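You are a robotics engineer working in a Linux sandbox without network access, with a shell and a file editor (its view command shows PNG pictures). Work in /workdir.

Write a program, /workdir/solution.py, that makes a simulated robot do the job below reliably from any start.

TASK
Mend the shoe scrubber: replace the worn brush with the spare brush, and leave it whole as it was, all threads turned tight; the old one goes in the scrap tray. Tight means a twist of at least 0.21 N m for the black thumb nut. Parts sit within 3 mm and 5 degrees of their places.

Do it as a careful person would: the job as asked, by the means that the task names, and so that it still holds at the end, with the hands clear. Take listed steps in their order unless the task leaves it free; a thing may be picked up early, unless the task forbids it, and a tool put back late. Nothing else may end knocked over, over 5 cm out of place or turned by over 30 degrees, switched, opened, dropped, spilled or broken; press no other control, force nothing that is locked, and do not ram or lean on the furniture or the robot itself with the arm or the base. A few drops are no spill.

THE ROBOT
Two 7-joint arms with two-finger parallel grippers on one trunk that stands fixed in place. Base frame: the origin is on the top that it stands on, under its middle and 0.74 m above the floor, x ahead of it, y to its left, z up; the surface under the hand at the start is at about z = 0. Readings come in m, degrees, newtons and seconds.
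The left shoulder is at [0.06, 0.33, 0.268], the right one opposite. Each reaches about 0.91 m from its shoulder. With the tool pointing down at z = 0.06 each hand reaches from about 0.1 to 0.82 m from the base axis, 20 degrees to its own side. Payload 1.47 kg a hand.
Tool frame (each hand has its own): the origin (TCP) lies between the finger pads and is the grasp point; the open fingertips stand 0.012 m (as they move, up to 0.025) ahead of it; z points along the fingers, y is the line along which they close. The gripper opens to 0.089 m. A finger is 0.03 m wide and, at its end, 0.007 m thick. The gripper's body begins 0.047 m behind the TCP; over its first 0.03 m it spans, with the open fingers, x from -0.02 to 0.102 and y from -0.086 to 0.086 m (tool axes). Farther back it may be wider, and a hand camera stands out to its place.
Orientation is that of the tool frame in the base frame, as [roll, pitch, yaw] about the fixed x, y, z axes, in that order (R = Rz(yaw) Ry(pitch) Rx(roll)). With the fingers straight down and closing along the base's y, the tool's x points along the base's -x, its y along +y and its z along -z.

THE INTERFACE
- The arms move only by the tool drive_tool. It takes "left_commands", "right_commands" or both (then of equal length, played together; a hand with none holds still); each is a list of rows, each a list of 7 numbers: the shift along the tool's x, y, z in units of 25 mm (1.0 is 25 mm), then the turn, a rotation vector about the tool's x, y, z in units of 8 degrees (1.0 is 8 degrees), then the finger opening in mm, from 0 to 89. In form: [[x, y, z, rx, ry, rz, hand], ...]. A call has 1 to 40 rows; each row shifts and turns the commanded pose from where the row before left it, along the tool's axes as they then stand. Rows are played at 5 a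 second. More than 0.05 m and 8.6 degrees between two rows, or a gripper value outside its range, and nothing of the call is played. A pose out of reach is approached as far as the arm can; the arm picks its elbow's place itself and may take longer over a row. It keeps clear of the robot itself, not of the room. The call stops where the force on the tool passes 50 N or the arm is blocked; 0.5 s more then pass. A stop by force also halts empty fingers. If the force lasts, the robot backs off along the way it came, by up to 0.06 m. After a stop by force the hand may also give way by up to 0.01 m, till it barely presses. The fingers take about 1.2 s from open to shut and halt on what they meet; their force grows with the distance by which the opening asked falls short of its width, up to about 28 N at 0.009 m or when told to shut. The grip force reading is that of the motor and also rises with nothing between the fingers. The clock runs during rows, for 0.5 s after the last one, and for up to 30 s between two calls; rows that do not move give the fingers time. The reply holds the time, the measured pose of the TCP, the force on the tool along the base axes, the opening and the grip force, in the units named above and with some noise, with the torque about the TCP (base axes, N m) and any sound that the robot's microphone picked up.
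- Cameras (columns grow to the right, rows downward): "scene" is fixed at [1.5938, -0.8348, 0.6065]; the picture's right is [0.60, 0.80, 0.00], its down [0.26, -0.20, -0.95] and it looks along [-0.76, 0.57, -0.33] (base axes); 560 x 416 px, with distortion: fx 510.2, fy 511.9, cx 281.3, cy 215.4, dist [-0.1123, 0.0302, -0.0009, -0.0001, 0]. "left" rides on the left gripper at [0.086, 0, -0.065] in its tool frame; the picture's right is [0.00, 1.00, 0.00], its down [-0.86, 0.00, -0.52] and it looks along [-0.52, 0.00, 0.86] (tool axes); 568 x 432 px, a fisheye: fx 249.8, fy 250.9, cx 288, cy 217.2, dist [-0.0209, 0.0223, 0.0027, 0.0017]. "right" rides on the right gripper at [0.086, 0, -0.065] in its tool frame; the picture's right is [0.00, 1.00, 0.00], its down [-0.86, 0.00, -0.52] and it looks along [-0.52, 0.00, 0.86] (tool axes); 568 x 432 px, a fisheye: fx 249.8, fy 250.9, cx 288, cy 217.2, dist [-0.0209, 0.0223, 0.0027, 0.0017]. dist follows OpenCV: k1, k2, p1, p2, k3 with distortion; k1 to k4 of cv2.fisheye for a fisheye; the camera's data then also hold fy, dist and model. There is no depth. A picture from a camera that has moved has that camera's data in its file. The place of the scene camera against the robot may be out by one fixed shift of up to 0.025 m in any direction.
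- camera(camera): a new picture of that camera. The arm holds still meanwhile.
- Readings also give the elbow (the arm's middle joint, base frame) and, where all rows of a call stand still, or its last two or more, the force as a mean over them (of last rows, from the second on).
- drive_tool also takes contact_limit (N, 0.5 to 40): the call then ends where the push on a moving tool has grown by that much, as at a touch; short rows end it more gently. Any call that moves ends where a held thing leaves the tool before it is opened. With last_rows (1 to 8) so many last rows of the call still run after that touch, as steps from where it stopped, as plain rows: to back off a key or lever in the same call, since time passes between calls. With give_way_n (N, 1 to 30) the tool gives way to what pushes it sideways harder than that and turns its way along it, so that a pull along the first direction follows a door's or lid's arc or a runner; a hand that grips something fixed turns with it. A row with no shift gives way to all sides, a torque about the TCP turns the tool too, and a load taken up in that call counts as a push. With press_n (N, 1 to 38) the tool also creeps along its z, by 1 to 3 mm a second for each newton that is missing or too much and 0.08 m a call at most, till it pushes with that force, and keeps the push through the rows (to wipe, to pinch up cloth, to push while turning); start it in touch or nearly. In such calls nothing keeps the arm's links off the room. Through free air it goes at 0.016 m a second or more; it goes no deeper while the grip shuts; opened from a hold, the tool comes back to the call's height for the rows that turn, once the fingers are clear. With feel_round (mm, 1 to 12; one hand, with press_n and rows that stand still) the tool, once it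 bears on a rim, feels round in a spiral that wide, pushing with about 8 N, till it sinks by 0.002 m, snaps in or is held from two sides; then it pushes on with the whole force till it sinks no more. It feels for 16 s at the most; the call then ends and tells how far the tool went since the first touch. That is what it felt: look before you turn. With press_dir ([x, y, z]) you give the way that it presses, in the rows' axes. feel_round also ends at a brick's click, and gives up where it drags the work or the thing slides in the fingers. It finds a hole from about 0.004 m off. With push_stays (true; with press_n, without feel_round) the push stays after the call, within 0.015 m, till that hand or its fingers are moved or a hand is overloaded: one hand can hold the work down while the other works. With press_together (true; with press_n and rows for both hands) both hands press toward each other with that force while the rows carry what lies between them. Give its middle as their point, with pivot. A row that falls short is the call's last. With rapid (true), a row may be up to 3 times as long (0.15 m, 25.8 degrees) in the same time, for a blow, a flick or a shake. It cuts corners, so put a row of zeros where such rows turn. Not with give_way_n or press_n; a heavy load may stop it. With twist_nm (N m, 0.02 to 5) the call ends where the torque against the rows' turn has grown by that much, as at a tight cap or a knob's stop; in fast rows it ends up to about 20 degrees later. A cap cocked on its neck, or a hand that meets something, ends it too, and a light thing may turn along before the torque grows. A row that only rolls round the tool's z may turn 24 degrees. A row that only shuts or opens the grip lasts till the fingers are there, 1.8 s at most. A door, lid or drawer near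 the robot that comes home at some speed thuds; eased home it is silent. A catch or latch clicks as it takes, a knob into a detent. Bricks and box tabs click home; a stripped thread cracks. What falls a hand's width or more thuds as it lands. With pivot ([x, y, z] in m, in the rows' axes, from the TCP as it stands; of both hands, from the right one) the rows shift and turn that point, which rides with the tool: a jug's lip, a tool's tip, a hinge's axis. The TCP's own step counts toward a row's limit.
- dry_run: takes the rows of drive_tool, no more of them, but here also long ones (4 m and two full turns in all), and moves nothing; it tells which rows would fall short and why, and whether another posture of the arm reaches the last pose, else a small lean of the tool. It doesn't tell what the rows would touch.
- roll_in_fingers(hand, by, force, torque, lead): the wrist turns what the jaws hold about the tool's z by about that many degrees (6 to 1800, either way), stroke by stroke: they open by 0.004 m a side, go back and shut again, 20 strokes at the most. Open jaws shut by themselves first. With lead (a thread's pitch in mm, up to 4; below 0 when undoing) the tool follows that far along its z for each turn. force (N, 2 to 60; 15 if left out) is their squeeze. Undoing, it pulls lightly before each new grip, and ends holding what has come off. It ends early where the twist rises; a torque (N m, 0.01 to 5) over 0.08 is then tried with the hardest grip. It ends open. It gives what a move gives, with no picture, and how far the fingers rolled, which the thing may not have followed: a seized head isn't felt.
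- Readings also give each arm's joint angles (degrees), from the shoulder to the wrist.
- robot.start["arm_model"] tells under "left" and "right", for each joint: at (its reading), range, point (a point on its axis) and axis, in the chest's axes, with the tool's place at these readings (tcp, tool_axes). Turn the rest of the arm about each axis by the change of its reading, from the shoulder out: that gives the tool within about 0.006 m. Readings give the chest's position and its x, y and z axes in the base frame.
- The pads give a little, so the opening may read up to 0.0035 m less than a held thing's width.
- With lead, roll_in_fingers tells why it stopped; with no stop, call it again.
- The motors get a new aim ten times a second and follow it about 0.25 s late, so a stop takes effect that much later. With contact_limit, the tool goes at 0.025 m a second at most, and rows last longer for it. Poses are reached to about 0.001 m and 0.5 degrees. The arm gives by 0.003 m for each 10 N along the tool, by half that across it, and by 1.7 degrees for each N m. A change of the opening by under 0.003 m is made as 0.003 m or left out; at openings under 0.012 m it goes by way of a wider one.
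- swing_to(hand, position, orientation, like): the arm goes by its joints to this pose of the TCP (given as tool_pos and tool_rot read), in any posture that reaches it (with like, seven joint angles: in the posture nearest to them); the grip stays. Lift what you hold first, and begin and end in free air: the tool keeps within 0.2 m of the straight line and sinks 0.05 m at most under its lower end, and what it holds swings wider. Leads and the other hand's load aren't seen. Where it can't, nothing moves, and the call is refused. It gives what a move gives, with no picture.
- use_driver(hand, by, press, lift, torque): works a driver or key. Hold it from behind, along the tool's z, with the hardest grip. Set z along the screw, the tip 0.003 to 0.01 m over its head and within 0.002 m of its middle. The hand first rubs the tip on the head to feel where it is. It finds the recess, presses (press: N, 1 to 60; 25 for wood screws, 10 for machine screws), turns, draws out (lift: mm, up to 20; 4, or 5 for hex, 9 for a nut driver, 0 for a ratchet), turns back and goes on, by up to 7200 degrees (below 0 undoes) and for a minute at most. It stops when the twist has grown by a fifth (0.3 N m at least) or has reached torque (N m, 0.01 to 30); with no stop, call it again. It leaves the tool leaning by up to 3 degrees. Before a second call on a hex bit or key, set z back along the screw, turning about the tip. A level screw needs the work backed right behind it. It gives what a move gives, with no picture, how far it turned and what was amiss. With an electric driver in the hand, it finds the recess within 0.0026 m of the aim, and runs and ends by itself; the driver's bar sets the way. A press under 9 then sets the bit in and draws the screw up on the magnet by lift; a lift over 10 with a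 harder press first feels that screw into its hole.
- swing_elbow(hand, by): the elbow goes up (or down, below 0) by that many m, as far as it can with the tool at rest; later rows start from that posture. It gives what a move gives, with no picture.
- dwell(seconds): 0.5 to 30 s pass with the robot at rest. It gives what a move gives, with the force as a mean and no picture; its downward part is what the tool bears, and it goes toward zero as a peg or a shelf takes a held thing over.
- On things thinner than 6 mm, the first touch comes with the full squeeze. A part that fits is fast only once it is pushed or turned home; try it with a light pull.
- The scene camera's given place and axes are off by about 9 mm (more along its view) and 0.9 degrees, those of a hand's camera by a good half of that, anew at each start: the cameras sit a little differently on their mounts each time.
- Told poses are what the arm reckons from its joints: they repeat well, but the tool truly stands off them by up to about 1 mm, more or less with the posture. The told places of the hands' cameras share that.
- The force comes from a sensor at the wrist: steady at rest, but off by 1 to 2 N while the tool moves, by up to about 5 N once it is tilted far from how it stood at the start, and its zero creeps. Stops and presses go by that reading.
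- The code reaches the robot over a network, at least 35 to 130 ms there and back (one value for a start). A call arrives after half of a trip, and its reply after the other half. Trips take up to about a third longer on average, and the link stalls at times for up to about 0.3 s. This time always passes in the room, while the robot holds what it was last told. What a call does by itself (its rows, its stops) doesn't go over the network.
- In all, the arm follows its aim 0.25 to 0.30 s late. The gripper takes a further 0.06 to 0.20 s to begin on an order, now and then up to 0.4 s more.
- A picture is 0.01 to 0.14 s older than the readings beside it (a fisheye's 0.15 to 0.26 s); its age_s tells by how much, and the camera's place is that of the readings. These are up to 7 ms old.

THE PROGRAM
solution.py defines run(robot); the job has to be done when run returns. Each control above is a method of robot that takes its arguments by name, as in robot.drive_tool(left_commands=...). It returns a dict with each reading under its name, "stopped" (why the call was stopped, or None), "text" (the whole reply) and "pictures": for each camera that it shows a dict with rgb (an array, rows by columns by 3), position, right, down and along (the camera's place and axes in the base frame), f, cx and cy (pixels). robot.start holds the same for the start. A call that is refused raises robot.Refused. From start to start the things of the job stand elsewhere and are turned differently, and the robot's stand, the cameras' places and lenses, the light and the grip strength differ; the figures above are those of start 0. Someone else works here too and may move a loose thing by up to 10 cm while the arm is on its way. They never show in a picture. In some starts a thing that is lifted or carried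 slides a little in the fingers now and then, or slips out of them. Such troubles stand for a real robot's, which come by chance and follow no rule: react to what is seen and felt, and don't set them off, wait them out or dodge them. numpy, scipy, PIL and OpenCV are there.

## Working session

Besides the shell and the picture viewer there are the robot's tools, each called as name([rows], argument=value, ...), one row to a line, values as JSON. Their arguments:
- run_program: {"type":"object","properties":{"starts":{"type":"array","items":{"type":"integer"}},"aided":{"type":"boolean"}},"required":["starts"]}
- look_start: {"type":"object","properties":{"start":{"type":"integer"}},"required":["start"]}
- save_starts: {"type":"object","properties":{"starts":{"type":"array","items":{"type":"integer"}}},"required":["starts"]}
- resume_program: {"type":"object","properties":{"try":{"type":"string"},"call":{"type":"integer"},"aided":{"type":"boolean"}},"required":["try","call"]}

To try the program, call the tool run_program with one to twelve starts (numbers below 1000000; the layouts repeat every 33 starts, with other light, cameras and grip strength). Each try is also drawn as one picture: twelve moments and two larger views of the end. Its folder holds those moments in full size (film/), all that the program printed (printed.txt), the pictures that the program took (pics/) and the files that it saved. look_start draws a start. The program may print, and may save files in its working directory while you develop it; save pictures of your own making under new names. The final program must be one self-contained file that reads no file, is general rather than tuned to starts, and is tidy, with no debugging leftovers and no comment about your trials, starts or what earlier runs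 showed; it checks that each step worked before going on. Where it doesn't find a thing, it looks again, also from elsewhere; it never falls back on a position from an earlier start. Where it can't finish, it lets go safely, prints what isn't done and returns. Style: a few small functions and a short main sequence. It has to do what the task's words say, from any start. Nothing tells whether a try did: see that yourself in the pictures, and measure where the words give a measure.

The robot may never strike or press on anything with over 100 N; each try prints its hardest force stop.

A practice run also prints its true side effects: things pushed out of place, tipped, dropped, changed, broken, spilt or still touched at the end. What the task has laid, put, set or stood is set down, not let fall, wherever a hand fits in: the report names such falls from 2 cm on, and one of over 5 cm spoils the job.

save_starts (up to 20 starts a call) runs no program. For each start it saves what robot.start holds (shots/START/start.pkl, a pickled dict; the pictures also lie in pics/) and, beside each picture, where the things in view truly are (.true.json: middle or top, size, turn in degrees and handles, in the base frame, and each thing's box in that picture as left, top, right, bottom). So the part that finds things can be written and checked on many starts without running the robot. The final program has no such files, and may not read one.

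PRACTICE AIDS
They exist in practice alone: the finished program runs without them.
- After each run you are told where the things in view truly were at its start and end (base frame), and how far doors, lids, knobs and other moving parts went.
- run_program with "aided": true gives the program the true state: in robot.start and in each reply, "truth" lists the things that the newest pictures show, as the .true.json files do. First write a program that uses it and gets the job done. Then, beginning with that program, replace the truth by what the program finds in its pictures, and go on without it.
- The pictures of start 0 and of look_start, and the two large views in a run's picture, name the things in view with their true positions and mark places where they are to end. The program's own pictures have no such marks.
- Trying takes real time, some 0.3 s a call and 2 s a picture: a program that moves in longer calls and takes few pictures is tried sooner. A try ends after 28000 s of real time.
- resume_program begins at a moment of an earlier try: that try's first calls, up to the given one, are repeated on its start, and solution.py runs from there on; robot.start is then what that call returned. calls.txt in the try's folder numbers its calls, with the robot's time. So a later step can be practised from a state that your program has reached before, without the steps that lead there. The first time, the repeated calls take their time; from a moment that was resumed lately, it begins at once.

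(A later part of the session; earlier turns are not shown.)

run_program(starts=[101,102,103,105,41,108,109,111,118,62], aided=true)

```text
start 101: the program ran to its end; ended at 822 s after 399 calls; force stops 0; side effects: none; picture: runs/015_start101/film.png
truly, at the start (base frame, m): shoe scrubber base middle [0.324, 0.174, 0.048], turned -138.0 degrees; spare brush middle [0.401, 0.565, 0.025], turned -159.0 degrees; yellow sole brush middle [0.275, 0.229, 0.023], turned -138.0 degrees; yellow sole brush middle [0.373, 0.118, 0.023], turned -138.0 degrees; green side brush middle [0.391, 0.233, 0.052], turned 42.0 degrees; green side brush middle [0.257, 0.115, 0.052], turned -138.0 degrees; black thumb nut middle [0.405, 0.245, 0.093], turned -138.0 degrees; black thumb nut middle [0.243, 0.102, 0.094], turned -138.0 degrees; worn brush middle [0.324, 0.174, 0.023], turned -138.0 degrees; scrap top [0.422, -0.138, 0.004], turned -99.0 degrees; brush rest middle [0.378, 0.472, 0.008], turned -101.0 degrees; shoe scrubber leaflet middle [0.615, 0.146, 0.133], turned -89.0 degrees; scrap tray middle [0.422, -0.138, 0.018], turned -99.0 degrees
truly, at the end (base frame, m): shoe scrubber base middle [0.324, 0.174, 0.048], turned -138.0 degrees; spare brush middle [0.323, 0.174, 0.023], turned -138.0 degrees; yellow sole brush middle [0.275, 0.229, 0.023], turned -138.0 degrees; yellow sole brush middle [0.373, 0.119, 0.023], turned -138.0 degrees; green side brush middle [0.391, 0.232, 0.052], turned 42.0 degrees; green side brush middle [0.258, 0.115, 0.052], turned -138.0 degrees; black thumb nut middle [0.405, 0.246, 0.093], turned -72.0 degrees; black thumb nut middle [0.243, 0.102, 0.093], turned -56.0 degrees; worn brush middle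 [0.423, -0.14, 0.02], turned 82.0 degrees; scrap top [0.422, -0.138, 0.004], turned -99.0 degrees
The scrubber is mended.

start 102: the program ran to its end; ended at 844 s after 410 calls; force stops 0; side effects: none; picture: runs/015_start102/film.png
truly, at the start (base frame, m): shoe scrubber base middle [0.288, 0.125, 0.048], turned -78.0 degrees; spare brush middle [0.388, 0.509, 0.03], turned 53.0 degrees; yellow sole brush middle [0.216, 0.11, 0.023], turned -78.0 degrees; yellow sole brush middle [0.361, 0.14, 0.023], turned -78.0 degrees; green side brush middle [0.27, 0.212, 0.052], turned 102.0 degrees; green side brush middle [0.306, 0.038, 0.052], turned -78.0 degrees; black thumb nut middle [0.266, 0.231, 0.093], turned -78.0 degrees; black thumb nut middle [0.31, 0.019, 0.094], turned -78.0 degrees; worn brush middle [0.288, 0.125, 0.023], turned -78.0 degrees; scrap top [0.397, -0.179, 0.004], turned -109.0 degrees; shoe scrubber leaflet middle [0.626, 0.186, 0.133], turned -92.0 degrees; scrap tray middle [0.397, -0.179, 0.018], turned -109.0 degrees; brush rest middle [0.408, 0.448, 0.008], turned -77.0 degrees
truly, at the end (base frame, m): shoe scrubber base middle [0.288, 0.125, 0.048], turned -78.0 degrees; spare brush middle [0.288, 0.125, 0.023], turned -78.0 degrees; yellow sole brush middle [0.215, 0.11, 0.023], turned -78.0 degrees; yellow sole brush middle [0.36, 0.14, 0.023], turned -78.0 degrees; green side brush middle [0.269, 0.213, 0.052], turned 102.0 degrees; green side brush middle [0.306, 0.037, 0.052], turned -78.0 degrees; black thumb nut middle [0.266, 0.231, 0.093], turned -13.0 degrees; black thumb nut middle [0.31, 0.019, 0.093], turned -16.0 degrees; worn brush middle [0.397, -0.179, 0.02], turned -108.0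 degrees; scrap top [0.397, -0.179, 0.004], turned -109.0 degrees
The scrubber is mended.

start 103: the program ran to its end; ended at 844 s after 424 calls; force stops 1, the hardest at 50 N; side effects: none; picture: runs/015_start103/film.png
truly, at the start (base frame, m): shoe scrubber base middle [0.223, 0.034, 0.048], turned -90.0 degrees; spare brush middle [0.374, 0.384, 0.028], turned 106.0 degrees; yellow sole brush middle [0.149, 0.034, 0.023], turned -90.0 degrees; yellow sole brush middle [0.297, 0.035, 0.023], turned -90.0 degrees; green side brush middle [0.223, 0.123, 0.052], turned 90.0 degrees; green side brush middle [0.223, -0.055, 0.052], turned -90.0 degrees; black thumb nut middle [0.222, 0.142, 0.093], turned -90.0 degrees; black thumb nut middle [0.223, -0.074, 0.094], turned -90.0 degrees; worn brush middle [0.223, 0.034, 0.023], turned -90.0 degrees; scrap top [0.367, -0.29, 0.004], turned -68.0 degrees; shoe scrubber leaflet middle [0.563, 0.134, 0.133], turned -94.0 degrees; scrap tray middle [0.367, -0.29, 0.018], turned -68.0 degrees; brush rest middle [0.353, 0.31, 0.008], turned -93.0 degrees
truly, at the end (base frame, m): shoe scrubber base middle [0.222, 0.035, 0.048], turned -90.0 degrees; spare brush middle [0.222, 0.035, 0.023], turned 90.0 degrees; yellow sole brush middle [0.148, 0.034, 0.023], turned -90.0 degrees; yellow sole brush middle [0.296, 0.035, 0.023], turned -90.0 degrees; green side brush middle [0.222, 0.123, 0.052], turned 90.0 degrees; green side brush middle [0.223, -0.054, 0.052], turned -90.0 degrees; black thumb nut middle [0.222, 0.143, 0.093], turned -22.0 degrees; black thumb nut middle [0.223, -0.073, 0.093], turned -20.0 degrees; worn brush middle [0.365, -0.288, 0.02], turned 112.0 degrees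; scrap top [0.367, -0.29, 0.004], turned -68.0 degrees
The scrubber is mended.

start 105: the program ran to its end; ended at 174 s after 94 calls; force stops 0; side effects: none; picture: runs/015_start105/film.png
truly, at the start (base frame, m): shoe scrubber base middle [0.246, 0.177, 0.048], turned -87.0 degrees; spare brush middle [0.386, 0.547, 0.03], turned -177.0 degrees; yellow sole brush middle [0.172, 0.174, 0.023], turned -87.0 degrees; yellow sole brush middle [0.32, 0.181, 0.023], turned -87.0 degrees; green side brush middle [0.241, 0.266, 0.052], turned 93.0 degrees; green side brush middle [0.25, 0.089, 0.052], turned -87.0 degrees; black thumb nut middle [0.24, 0.285, 0.093], turned -87.0 degrees; black thumb nut middle [0.251, 0.069, 0.094], turned -87.0 degrees; worn brush middle [0.246, 0.177, 0.023], turned -87.0 degrees; scrap top [0.427, -0.148, 0.004], turned -89.0 degrees; shoe scrubber leaflet middle [0.587, 0.228, 0.133], turned -93.0 degrees; scrap tray middle [0.427, -0.148, 0.018], turned -89.0 degrees; brush rest middle [0.388, 0.507, 0.008], turned -96.0 degrees
truly, at the end (base frame, m): shoe scrubber base middle [0.246, 0.177, 0.048], turned -87.0 degrees; spare brush middle [0.386, 0.547, 0.03], turned -177.0 degrees; yellow sole brush middle [0.172, 0.174, 0.023], turned -87.0 degrees; yellow sole brush middle [0.32, 0.181, 0.023], turned -87.0 degrees; green side brush middle [0.241, 0.266, 0.052], turned 93.0 degrees; green side brush middle [0.25, 0.089, 0.052], turned -87.0 degrees; black thumb nut middle [0.24, 0.285, 0.093], turned -87.0 degrees; black thumb nut middle [0.349, -0.22, 0.015], turned 94.0 degrees; worn brush middle [0.246, 0.177, 0.023], turned -87.0 degrees; scrap top [0.427, -0.148, 0.004], turned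 -89.0 degrees
Trying again: the thumb nut slipped out of the fingers.
Trying again: the thumb nut is not to be seen where it was.
Stopped: no hand can get at the thumb nut. Not done: taking off a thumb nut, taking off a thumb nut, taking off a side brush, taking off a side brush, putting the worn brush in the scrap tray, fitting the spare brush, putting back a side brush, putting back a side brush, putting back a thumb nut, putting back a thumb nut.

start 41: the program ran to its end; ended at 898 s after 446 calls; force stops 0; side effects: none; picture: runs/015_start41/film.png
truly, at the start (base frame, m): shoe scrubber base middle [0.539, -0.131, 0.048], turned 40.0 degrees; spare brush middle [0.248, 0.088, 0.025], turned 60.0 degrees; yellow sole brush middle [0.586, -0.188, 0.023], turned 40.0 degrees; yellow sole brush middle [0.491, -0.074, 0.023], turned 40.0 degrees; green side brush middle [0.471, -0.188, 0.052], turned -140.0 degrees; green side brush middle [0.607, -0.074, 0.052], turned 40.0 degrees; black thumb nut middle [0.456, -0.2, 0.093], turned 40.0 degrees; black thumb nut middle [0.621, -0.062, 0.094], turned 40.0 degrees; worn brush middle [0.539, -0.131, 0.023], turned 40.0 degrees; scrap top [0.878, 0.045, 0.004], turned 12.0 degrees; shoe scrubber leaflet middle [0.557, 0.258, 0.133], turned -1.0 degrees; brush rest middle [0.22, 0.055, 0.008], turned -17.0 degrees
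truly, at the end (base frame, m): shoe scrubber base middle [0.539, -0.131, 0.048], turned 40.0 degrees; spare brush middle [0.538, -0.131, 0.023], turned 39.0 degrees; yellow sole brush middle [0.586, -0.188, 0.023], turned 40.0 degrees; yellow sole brush middle [0.491, -0.074, 0.023], turned 40.0 degrees; green side brush middle [0.471, -0.188, 0.052], turned -140.0 degrees; green side brush middle [0.607, -0.074, 0.052], turned 40.0 degrees; black thumb nut middle [0.456, -0.2, 0.093], turned 109.0 degrees; black thumb nut middle [0.621, -0.062, 0.093], turned 105.0 degrees; worn brush middle [0.856, 0.058, 0.02], turned 12.0 degrees; scrap top [0.878, 0.045, 0.004], turned 12.0 degrees
Trying again: the spare brush does not go home.
The scrubber is mended.

start 108: the program ran to its end; ended at 45 s after 29 calls; force stops 0; side effects: none; picture: runs/015_start108/film.png
truly, at the start (base frame, m): shoe scrubber base middle [0.26, 0.02, 0.048], turned -126.0 degrees; spare brush middle [0.349, 0.384, 0.026], turned 63.0 degrees; yellow sole brush middle [0.2, 0.064, 0.023], turned -126.0 degrees; yellow sole brush middle [0.319, -0.024, 0.023], turned -126.0 degrees; green side brush middle [0.313, 0.092, 0.052], turned 54.0 degrees; green side brush middle [0.207, -0.052, 0.052], turned -126.0 degrees; black thumb nut middle [0.324, 0.107, 0.093], turned -126.0 degrees; black thumb nut middle [0.196, -0.067, 0.093], turned -126.0 degrees; worn brush middle [0.26, 0.02, 0.023], turned -126.0 degrees; scrap top [0.44, -0.291, 0.004], turned -86.0 degrees; shoe scrubber leaflet middle [0.567, 0.072, 0.133], turned -95.0 degrees; brush rest middle [0.395, 0.338, 0.008], turned -91.0 degrees; scrap tray middle [0.44, -0.291, 0.018], turned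 -86.0 degrees
truly, at the end (base frame, m): shoe scrubber base middle [0.26, 0.02, 0.048], turned -126.0 degrees; spare brush middle [0.349, 0.384, 0.026], turned 63.0 degrees; yellow sole brush middle [0.2, 0.064, 0.023], turned -126.0 degrees; yellow sole brush middle [0.319, -0.024, 0.023], turned -126.0 degrees; green side brush middle [0.313, 0.092, 0.052], turned 54.0 degrees; green side brush middle [0.207, -0.052, 0.052], turned -126.0 degrees; black thumb nut middle [0.324, 0.107, 0.093], turned -126.0 degrees; black thumb nut middle [0.196, -0.067, 0.093], turned -126.0 degrees; worn brush middle [0.26, 0.02, 0.023], turned -126.0 degrees; scrap top [0.44, -0.291, 0.004], turned -86.0 degrees
Stopped: it found no way there; nothing moved. Not done: taking off a thumb nut, taking off a thumb nut, taking off a side brush, taking off a side brush, putting the worn brush in the scrap tray, fitting the spare brush, putting back a side brush, putting back a side brush, putting back a thumb nut, putting back a thumb nut.

start 109: the program ran to its end; ended at 835 s after 418 calls; force stops 0; side effects: none; picture: runs/015_start109/film.png
truly, at the start (base frame, m): shoe scrubber base middle [0.219, 0.081, 0.048], turned -95.0 degrees; spare brush middle [0.345, 0.322, 0.028], turned 160.0 degrees; yellow sole brush middle [0.145, 0.087, 0.023], turned -95.0 degrees; yellow sole brush middle [0.293, 0.075, 0.023], turned -95.0 degrees; green side brush middle [0.226, 0.17, 0.052], turned 85.0 degrees; green side brush middle [0.212, -0.007, 0.052], turned -95.0 degrees; black thumb nut middle [0.228, 0.189, 0.093], turned -95.0 degrees; black thumb nut middle [0.21, -0.026, 0.093], turned -95.0 degrees; worn brush middle [0.219, 0.081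, 0.023], turned -95.0 degrees; scrap top [0.33, -0.241, 0.004], turned -117.0 degrees; shoe scrubber leaflet middle [0.58, -0.018, 0.133], turned -88.0 degrees; brush rest middle [0.388, 0.385, 0.008], turned -112.0 degrees; scrap tray middle [0.33, -0.241, 0.018], turned -117.0 degrees
truly, at the end (base frame, m): shoe scrubber base middle [0.219, 0.081, 0.048], turned -95.0 degrees; spare brush middle [0.219, 0.08, 0.023], turned 85.0 degrees; yellow sole brush middle [0.145, 0.087, 0.023], turned -95.0 degrees; yellow sole brush middle [0.293, 0.075, 0.023], turned -95.0 degrees; green side brush middle [0.226, 0.169, 0.052], turned 85.0 degrees; green side brush middle [0.211, -0.008, 0.052], turned -94.0 degrees; black thumb nut middle [0.227, 0.188, 0.093], turned -43.0 degrees; black thumb nut middle [0.21, -0.027, 0.093], turned -58.0 degrees; worn brush middle [0.345, -0.25, 0.02], turned -117.0 degrees
The scrubber is mended.

start 111: the program ran to its end; ended at 612 s after 289 calls; force stops 2, the hardest at 50 N; side effects: none; picture: runs/015_start111/film.png
truly, at the start (base frame, m): shoe scrubber base middle [0.199, 0.098, 0.048], turned -87.0 degrees; spare brush middle [0.371, 0.507, 0.027], turned 95.0 degrees; yellow sole brush middle [0.125, 0.094, 0.023], turned -87.0 degrees; yellow sole brush middle [0.273, 0.101, 0.023], turned -87.0 degrees; green side brush middle [0.195, 0.186, 0.052], turned 93.0 degrees; green side brush middle [0.203, 0.009, 0.052], turned -87.0 degrees; black thumb nut middle [0.194, 0.205, 0.093], turned -87.0 degrees; black thumb nut middle [0.204, -0.01, 0.093], turned -87.0 degrees; worn brush middle [0.199, 0.098, 0.023], turned -87.0 degrees; scrap top [0.369, -0.199, 0.004],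 turned -100.0 degrees; shoe scrubber leaflet middle [0.591, 0.151, 0.133], turned -87.0 degrees; brush rest middle [0.393, 0.417, 0.008], turned -83.0 degrees; scrap tray middle [0.369, -0.199, 0.018], turned -100.0 degrees
truly, at the end (base frame, m): shoe scrubber base middle [0.198, 0.097, 0.048], turned -87.0 degrees; spare brush middle [0.308, 0.29, 0.016], turned -30.0 degrees; yellow sole brush middle [0.124, 0.094, 0.023], turned -87.0 degrees; yellow sole brush middle [0.272, 0.101, 0.023], turned -87.0 degrees; green side brush middle [0.249, 0.496, 0.031], turned 165.0 degrees; green side brush middle [0.414, 0.063, 0.031], turned -135.0 degrees; black thumb nut middle [0.369, 0.179, 0.011], turned 37.0 degrees; black thumb nut middle [0.382, 0.002, 0.011], turned -24.0 degrees; worn brush middle [0.388, -0.183, 0.02], turned -100.0 degrees; scrap top [0.369, -0.199, 0.004], turned -100.0 degrees
Trying again: the spare brush does not go home.
Trying again: the spare brush does not go home.
Trying again: the spare brush does not go home.
Trying again: the spare brush does not go home.
Stopped: the spare brush does not go home. Not done: fitting the spare brush, putting back a side brush, putting back a side brush, putting back a thumb nut, putting back a thumb nut.

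start 118: the program ran to its end; ended at 843 s after 435 calls; force stops 0; side effects: none; picture: runs/015_start118/film.png
truly, at the start (base frame, m): shoe scrubber base middle [0.197, 0.093, 0.048], turned -98.0 degrees; spare brush middle [0.411, 0.22, 0.027], turned 80.0 degrees; yellow sole brush middle [0.124, 0.104, 0.023], turned -98.0 degrees; yellow sole brush middle [0.27, 0.083, 0.023], turned -98.0 degrees; green side brush middle [0.209, 0.181, 0.052], turned 82.0 degrees; green side brush middle [0.184, 0.005, 0.052], turned -98.0 degrees; black thumb nut middle [0.212, 0.2, 0.093], turned -98.0 degrees; black thumb nut middle [0.181, -0.014, 0.094], turned -98.0 degrees; worn brush middle [0.197, 0.093, 0.023], turned -98.0 degrees; scrap top [0.429, -0.344, 0.004], turned -93.0 degrees; brush rest middle [0.394, 0.307, 0.008], turned -82.0 degrees; shoe scrubber leaflet middle [0.605, 0.042, 0.133], turned -91.0 degrees; scrap tray middle [0.429, -0.344, 0.018], turned -93.0 degrees
truly, at the end (base frame, m): shoe scrubber base middle [0.196, 0.094, 0.048], turned -98.0 degrees; spare brush middle [0.196, 0.094, 0.023], turned 82.0 degrees; yellow sole brush middle [0.123, 0.104, 0.023], turned -98.0 degrees; yellow sole brush middle [0.27, 0.083, 0.023], turned -98.0 degrees; green side brush middle [0.208, 0.182, 0.052], turned 83.0 degrees; green side brush middle [0.185, 0.005, 0.052], turned -98.0 degrees; black thumb nut middle [0.211, 0.201, 0.093], turned -35.0 degrees; black thumb nut middle [0.181, -0.013, 0.093], turned -27.0 degrees; worn brush middle [0.428, -0.342, 0.02], turned -93.0 degrees; scrap top [0.429, -0.344, 0.004], turned -93.0 degrees
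Trying again: the spare brush does not go home.
The scrubber is mended.

start 62: the program ran to its end; ended at 886 s after 430 calls; force stops 0; side effects: none; picture: runs/015_start62/film.png
truly, at the start (base frame, m): shoe scrubber base middle [0.181, 0.101, 0.048], turned -94.0 degrees; spare brush middle [0.262, 0.359, 0.026], turned -116.0 degrees; yellow sole brush middle [0.107, 0.106, 0.023], turned -94.0 degrees; yellow sole brush middle [0.255, 0.096, 0.023], turned -94.0 degrees; green side brush middle [0.187, 0.19, 0.052], turned 86.0 degrees; green side brush middle [0.175, 0.012, 0.052], turned -94.0 degrees; black thumb nut middle [0.188, 0.209, 0.093], turned -94.0 degrees; black thumb nut middle [0.174, -0.007, 0.094], turned -94.0 degrees; worn brush middle [0.181, 0.101, 0.023], turned -94.0 degrees; scrap top [0.417, -0.266, 0.004], turned -103.0 degrees; shoe scrubber leaflet middle [0.536, 0.105, 0.133], turned -95.0 degrees; scrap tray middle [0.417, -0.266, 0.018], turned -103.0 degrees; brush rest middle [0.309, 0.371, 0.008], turned -60.0 degrees
truly, at the end (base frame, m): shoe scrubber base middle [0.181, 0.101, 0.048], turned -94.0 degrees; spare brush middle [0.181, 0.101, 0.023], turned 87.0 degrees; yellow sole brush middle [0.107, 0.105, 0.023], turned -94.0 degrees; yellow sole brush middle [0.255, 0.096, 0.023], turned -94.0 degrees; green side brush middle [0.187, 0.19, 0.052], turned 86.0 degrees; green side brush middle [0.176, 0.011, 0.052], turned -94.0 degrees; black thumb nut middle [0.188, 0.208, 0.093], turned -24.0 degrees; black thumb nut middle [0.174, -0.007, 0.093], turned -113.0 degrees; worn brush middle [0.42, -0.25, 0.02], turned -103.0 degrees; scrap top [0.417, -0.266, 0.004], turned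 -103.0 degrees
Trying again: the side brush found no footing.
Trying again: the spare brush does not go home.
The scrubber is mended.
```

```bash
cd /workdir; ./lg 015_start111 ">> put_on" 62 210 | awk 'NR>2' | grep -v "search\|look"
```

```text
  #197 t426 l fly<take<bring n13 [370.6, 495.5, 189.5] [179.9, 0.0, 94.2] F [-0.6, -0.3, 0.0] Tz 0.01 w 0.0547 
   fit sight 3 (370.0 505.0 8.0|0.0 0.0 -84.0) -> (371.0 504.5 11.2|3.2 -6.9 -84.7) share 0.60
   fit sight 3 (370.0 505.0 8.0|0.0 -10.0 -84.0) -> (371.0 504.5 11.2|3.2 -6.9 -84.7) share 0.61
   fit sight 3 (370.0 505.0 8.0|-0.0 10.0 -84.0) -> (371.0 504.5 11.2|3.1 -6.8 -84.7) share 0.59
   sight spare brush True [([0.371, 0.507, 0.027], 95.0, 7)]
  #204 t436 l fly<take<bring n11 [370.8, 492.3, 190.1] [177.0, 7.0, 95.6] F [-0.2, 0.0, 0.1] Tz 0.01 w 0.0547 
  #205 t441 l creep<take<bring n23 [369.8, 493.1, 85.1] [177.0, 7.0, 95.5] F [-0.2, -0.3, -0.2] Tz 0.01 w 0.0547 
   fit confirm 1 (371.0 504.5 11.2|3.2 -6.9 -84.7) -> (371.5 505.1 11.1|3.2 -6.9 -84.8) share 0.61
  #207 t442 l take<bring<put_on n2 [370.8, 493.6, 85.1] [176.6, 6.7, 95.0] F [-0.1, 0.0, -0.1] Tz 0.01 w 0.0547 
  #208 t445 l creep<take<bring n11 [371.7, 493.4, 39.4] [176.6, 6.7, 95.0] F [-0.1, -0.2, 0.1] Tz 0.01 w 0.0547 
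  #209 t447 l grip<take<bring n1 [371.6, 493.4, 39.3] [177.0, 7.0, 95.0] F [-0.1, -0.1, -0.1] Tz 0.0 w 0.0361 
  #210 t449 l creep<take<bring n6 [371.4, 493.3, 59.6] [177.0, 7.0, 95.0] F [0.0, -0.2, -0.8] Tz 0.0 w 0.0361 
  #211 t451 l rise<take<bring n7 [370.7, 493.3, 189.9] [176.8, 6.9, 95.1] F [0.0, -0.1, -1.0] Tz 0.01 w 0.0361 
  #212 t457 l fly<bring<put_on n25 [198.4, 111.4, 190.6] [180.0, 0.0, -86.8] F [-0.4, -0.1, -0.9] Tz 0.0 w 0.0361 
   fit sight 1 (198.8 97.0 0.0|0.0 0.0 -85.2) -> (198.7 96.8 0.0|0.0 0.0 -87.1) share 0.92
   sight scrubber True [([0.199, 0.098, 0.048], -87.0, 0)]
   fit check_load 1 (199.2 96.4 164.0|0.0 0.0 93.2) -> (199.4 96.2 166.2|0.0 -1.1 93.0) share 0.41
   held (15.2 -0.1 24.4|-180.0 1.1 -179.8) [([0.199, 0.096, 0.18], -87.0, 3)]
  #215 t463 l creep<line_up<put_on n26 [198.2, 112.2, 65.9] [179.9, -1.4, -87.3] F [-0.3, -0.2, -0.9] Tz 0.01 w 0.0361 
   fit check_load 1 (199.0 96.4 41.9|0.1 0.3 92.5) -> (199.3 96.2 45.1|0.1 -2.7 93.1) share 0.66
   held (15.5 -0.4 21.2|180.0 4.1 179.6) [([0.199, 0.096, 0.055], -87.0, 3)]
   fit confirm 1 (198.7 96.8 0.0|0.0 0.0 -87.1) -> (199.2 97.0 0.0|0.0 0.0 -87.1) share 0.69
  #217 t464 l creep<line_up<put_on n2 [198.2, 114.1, 62.6] [-179.8, -4.0, -87.3] F [-0.2, -0.2, -0.9] Tz 0.01 w 0.0361 
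   fit check_load 1 (199.4 97.2 42.5|-0.2 -0.1 93.1) -> (199.1 97.4 43.7|-0.2 -0.9 93.3) share 0.75
   held (15.4 -0.1 20.1|180.0 4.9 179.5) [([0.199, 0.098, 0.053], -87.0, 5)]
   fit confirm 1 (199.2 97.0 0.0|0.0 0.0 -87.1) -> (199.2 96.8 0.0|0.0 0.0 -87.2) share 0.67
  #219 t466 l creep<line_up<put_on n2 [198.5, 113.8, 60.0] [-179.9, -4.7, -87.8] F [-0.3, -0.4, -1.1] Tz 0.02 w 0.0361 
   fit check_load 1 (199.2 96.9 41.3|-0.1 -0.2 92.7) -> (199.2 96.8 42.2|-0.1 -0.9 92.8) share 0.72
   held (15.5 -0.0 19.2|180.0 5.6 179.4) [([0.199, 0.097, 0.05], -88.0, 5)]
   fit confirm 1 (199.2 96.8 0.0|0.0 0.0 -87.2) -> (199.3 96.6 0.0|0.0 0.0 -87.1) share 0.70
>> slide_home ['']
  #221 t468 l creep<slide_home<put_on n12 [198.3, 113.9, 43.0] [179.9, -5.3, -87.8] F [-0.3, 0.1, -1.1] Tz 0.01 w 0.0357 stopped in row 9 (left hand): TOUCH
  #222 t475 l slide_home<put_on n2 [198.0, 114.8, 33.1] [180.0, -5.7, -86.0] F [-1.2, -0.6, -0.7] Tz -0.13 w 0.0361 the left tool went since the first touch: [-0.0003, 0.0009, -0.0003] | stopped in row 2 (left 
  #223 t476 l creep<slide_home<put_on n3 [198.0, 114.9, 33.1] [180.0, -5.7, -86.2] F [-0.1, 0.7, 1.6] Tz -0.12 w 0.0361 stopped in row 3 (left hand): TOUCH
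!! slide_home Mishap('the spare brush does not go home')
>> put_on ['spare brush']
  #224 t478 l rise<fly<bring n8 [198.1, 115.8, 190.1] [180.0, -5.7, -86.1] F [0.0, -0.2, -1.0] Tz 0.01 w 0.0361 
  #225 t479 l fly<bring<put_on n2 [198.2, 113.5, 189.8] [-180.0, -5.7, -87.6] F [-0.3, -0.1, -1.3] Tz 0.01 w 0.0361 
   fit sight 1 (199.3 96.6 0.0|0.0 0.0 -89.1) -> (198.7 96.8 0.0|0.0 0.0 -87.2) share 0.89
   sight scrubber True [([0.199, 0.098, 0.048], -87.0, 0)]
   fit check_load 1 (199.0 96.2 172.3|0.0 0.1 93.0) -> (198.6 96.2 167.1|-0.0 -2.6 92.6) share 0.63
   held (15.0 0.3 24.3|180.0 8.3 179.8) [([0.199, 0.096, 0.179], -88.0, 0)]
  #228 t486 l creep<line_up<put_on n27 [197.8, 115.0, 63.6] [179.9, -8.1, -87.6] F [-0.1, -0.1, -1.0] Tz 0.02 w 0.0361 
```

```bash
cd /workdir; ls; ls src runs | head -80; wc -l src/*.py
```

```text
__pycache__
all_true.txt
clean.py
crop.py
dev
lg
mk1.py
mk2.py
mont.py
pics
runs
shots
solution.py
src
start0
sub.py
v
runs:
003_start1
004_start1
005_start1
006_start1
007_start1
008_start0
008_start2
008_start20
008_start7
009_start1
010_start0
010_start13
010_start16
010_start2
010_start20
010_start23
010_start29
010_start4
010_start5
010_start8
011_start0
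011_start23
012_start0
012_start23
013_start0
013_start1
013_start23
013_start5
014_start0
014_start1
014_start118
014_start23
014_start41
014_start5
014_start62
014_start77
015_start101
015_start102
015_start103
015_start105
015_start108
015_start109
015_start111
015_start118
015_start41
015_start62

src:
a_head.py
b_vision.py
c_hand.py
d_job.py
mk.sh
p9.py
z_debug.py
  252 src/a_head.py
  202 src/b_vision.py
  139 src/c_hand.py
  466 src/d_job.py
   14 src/p9.py
   59 src/z_debug.py
 1132 total
```

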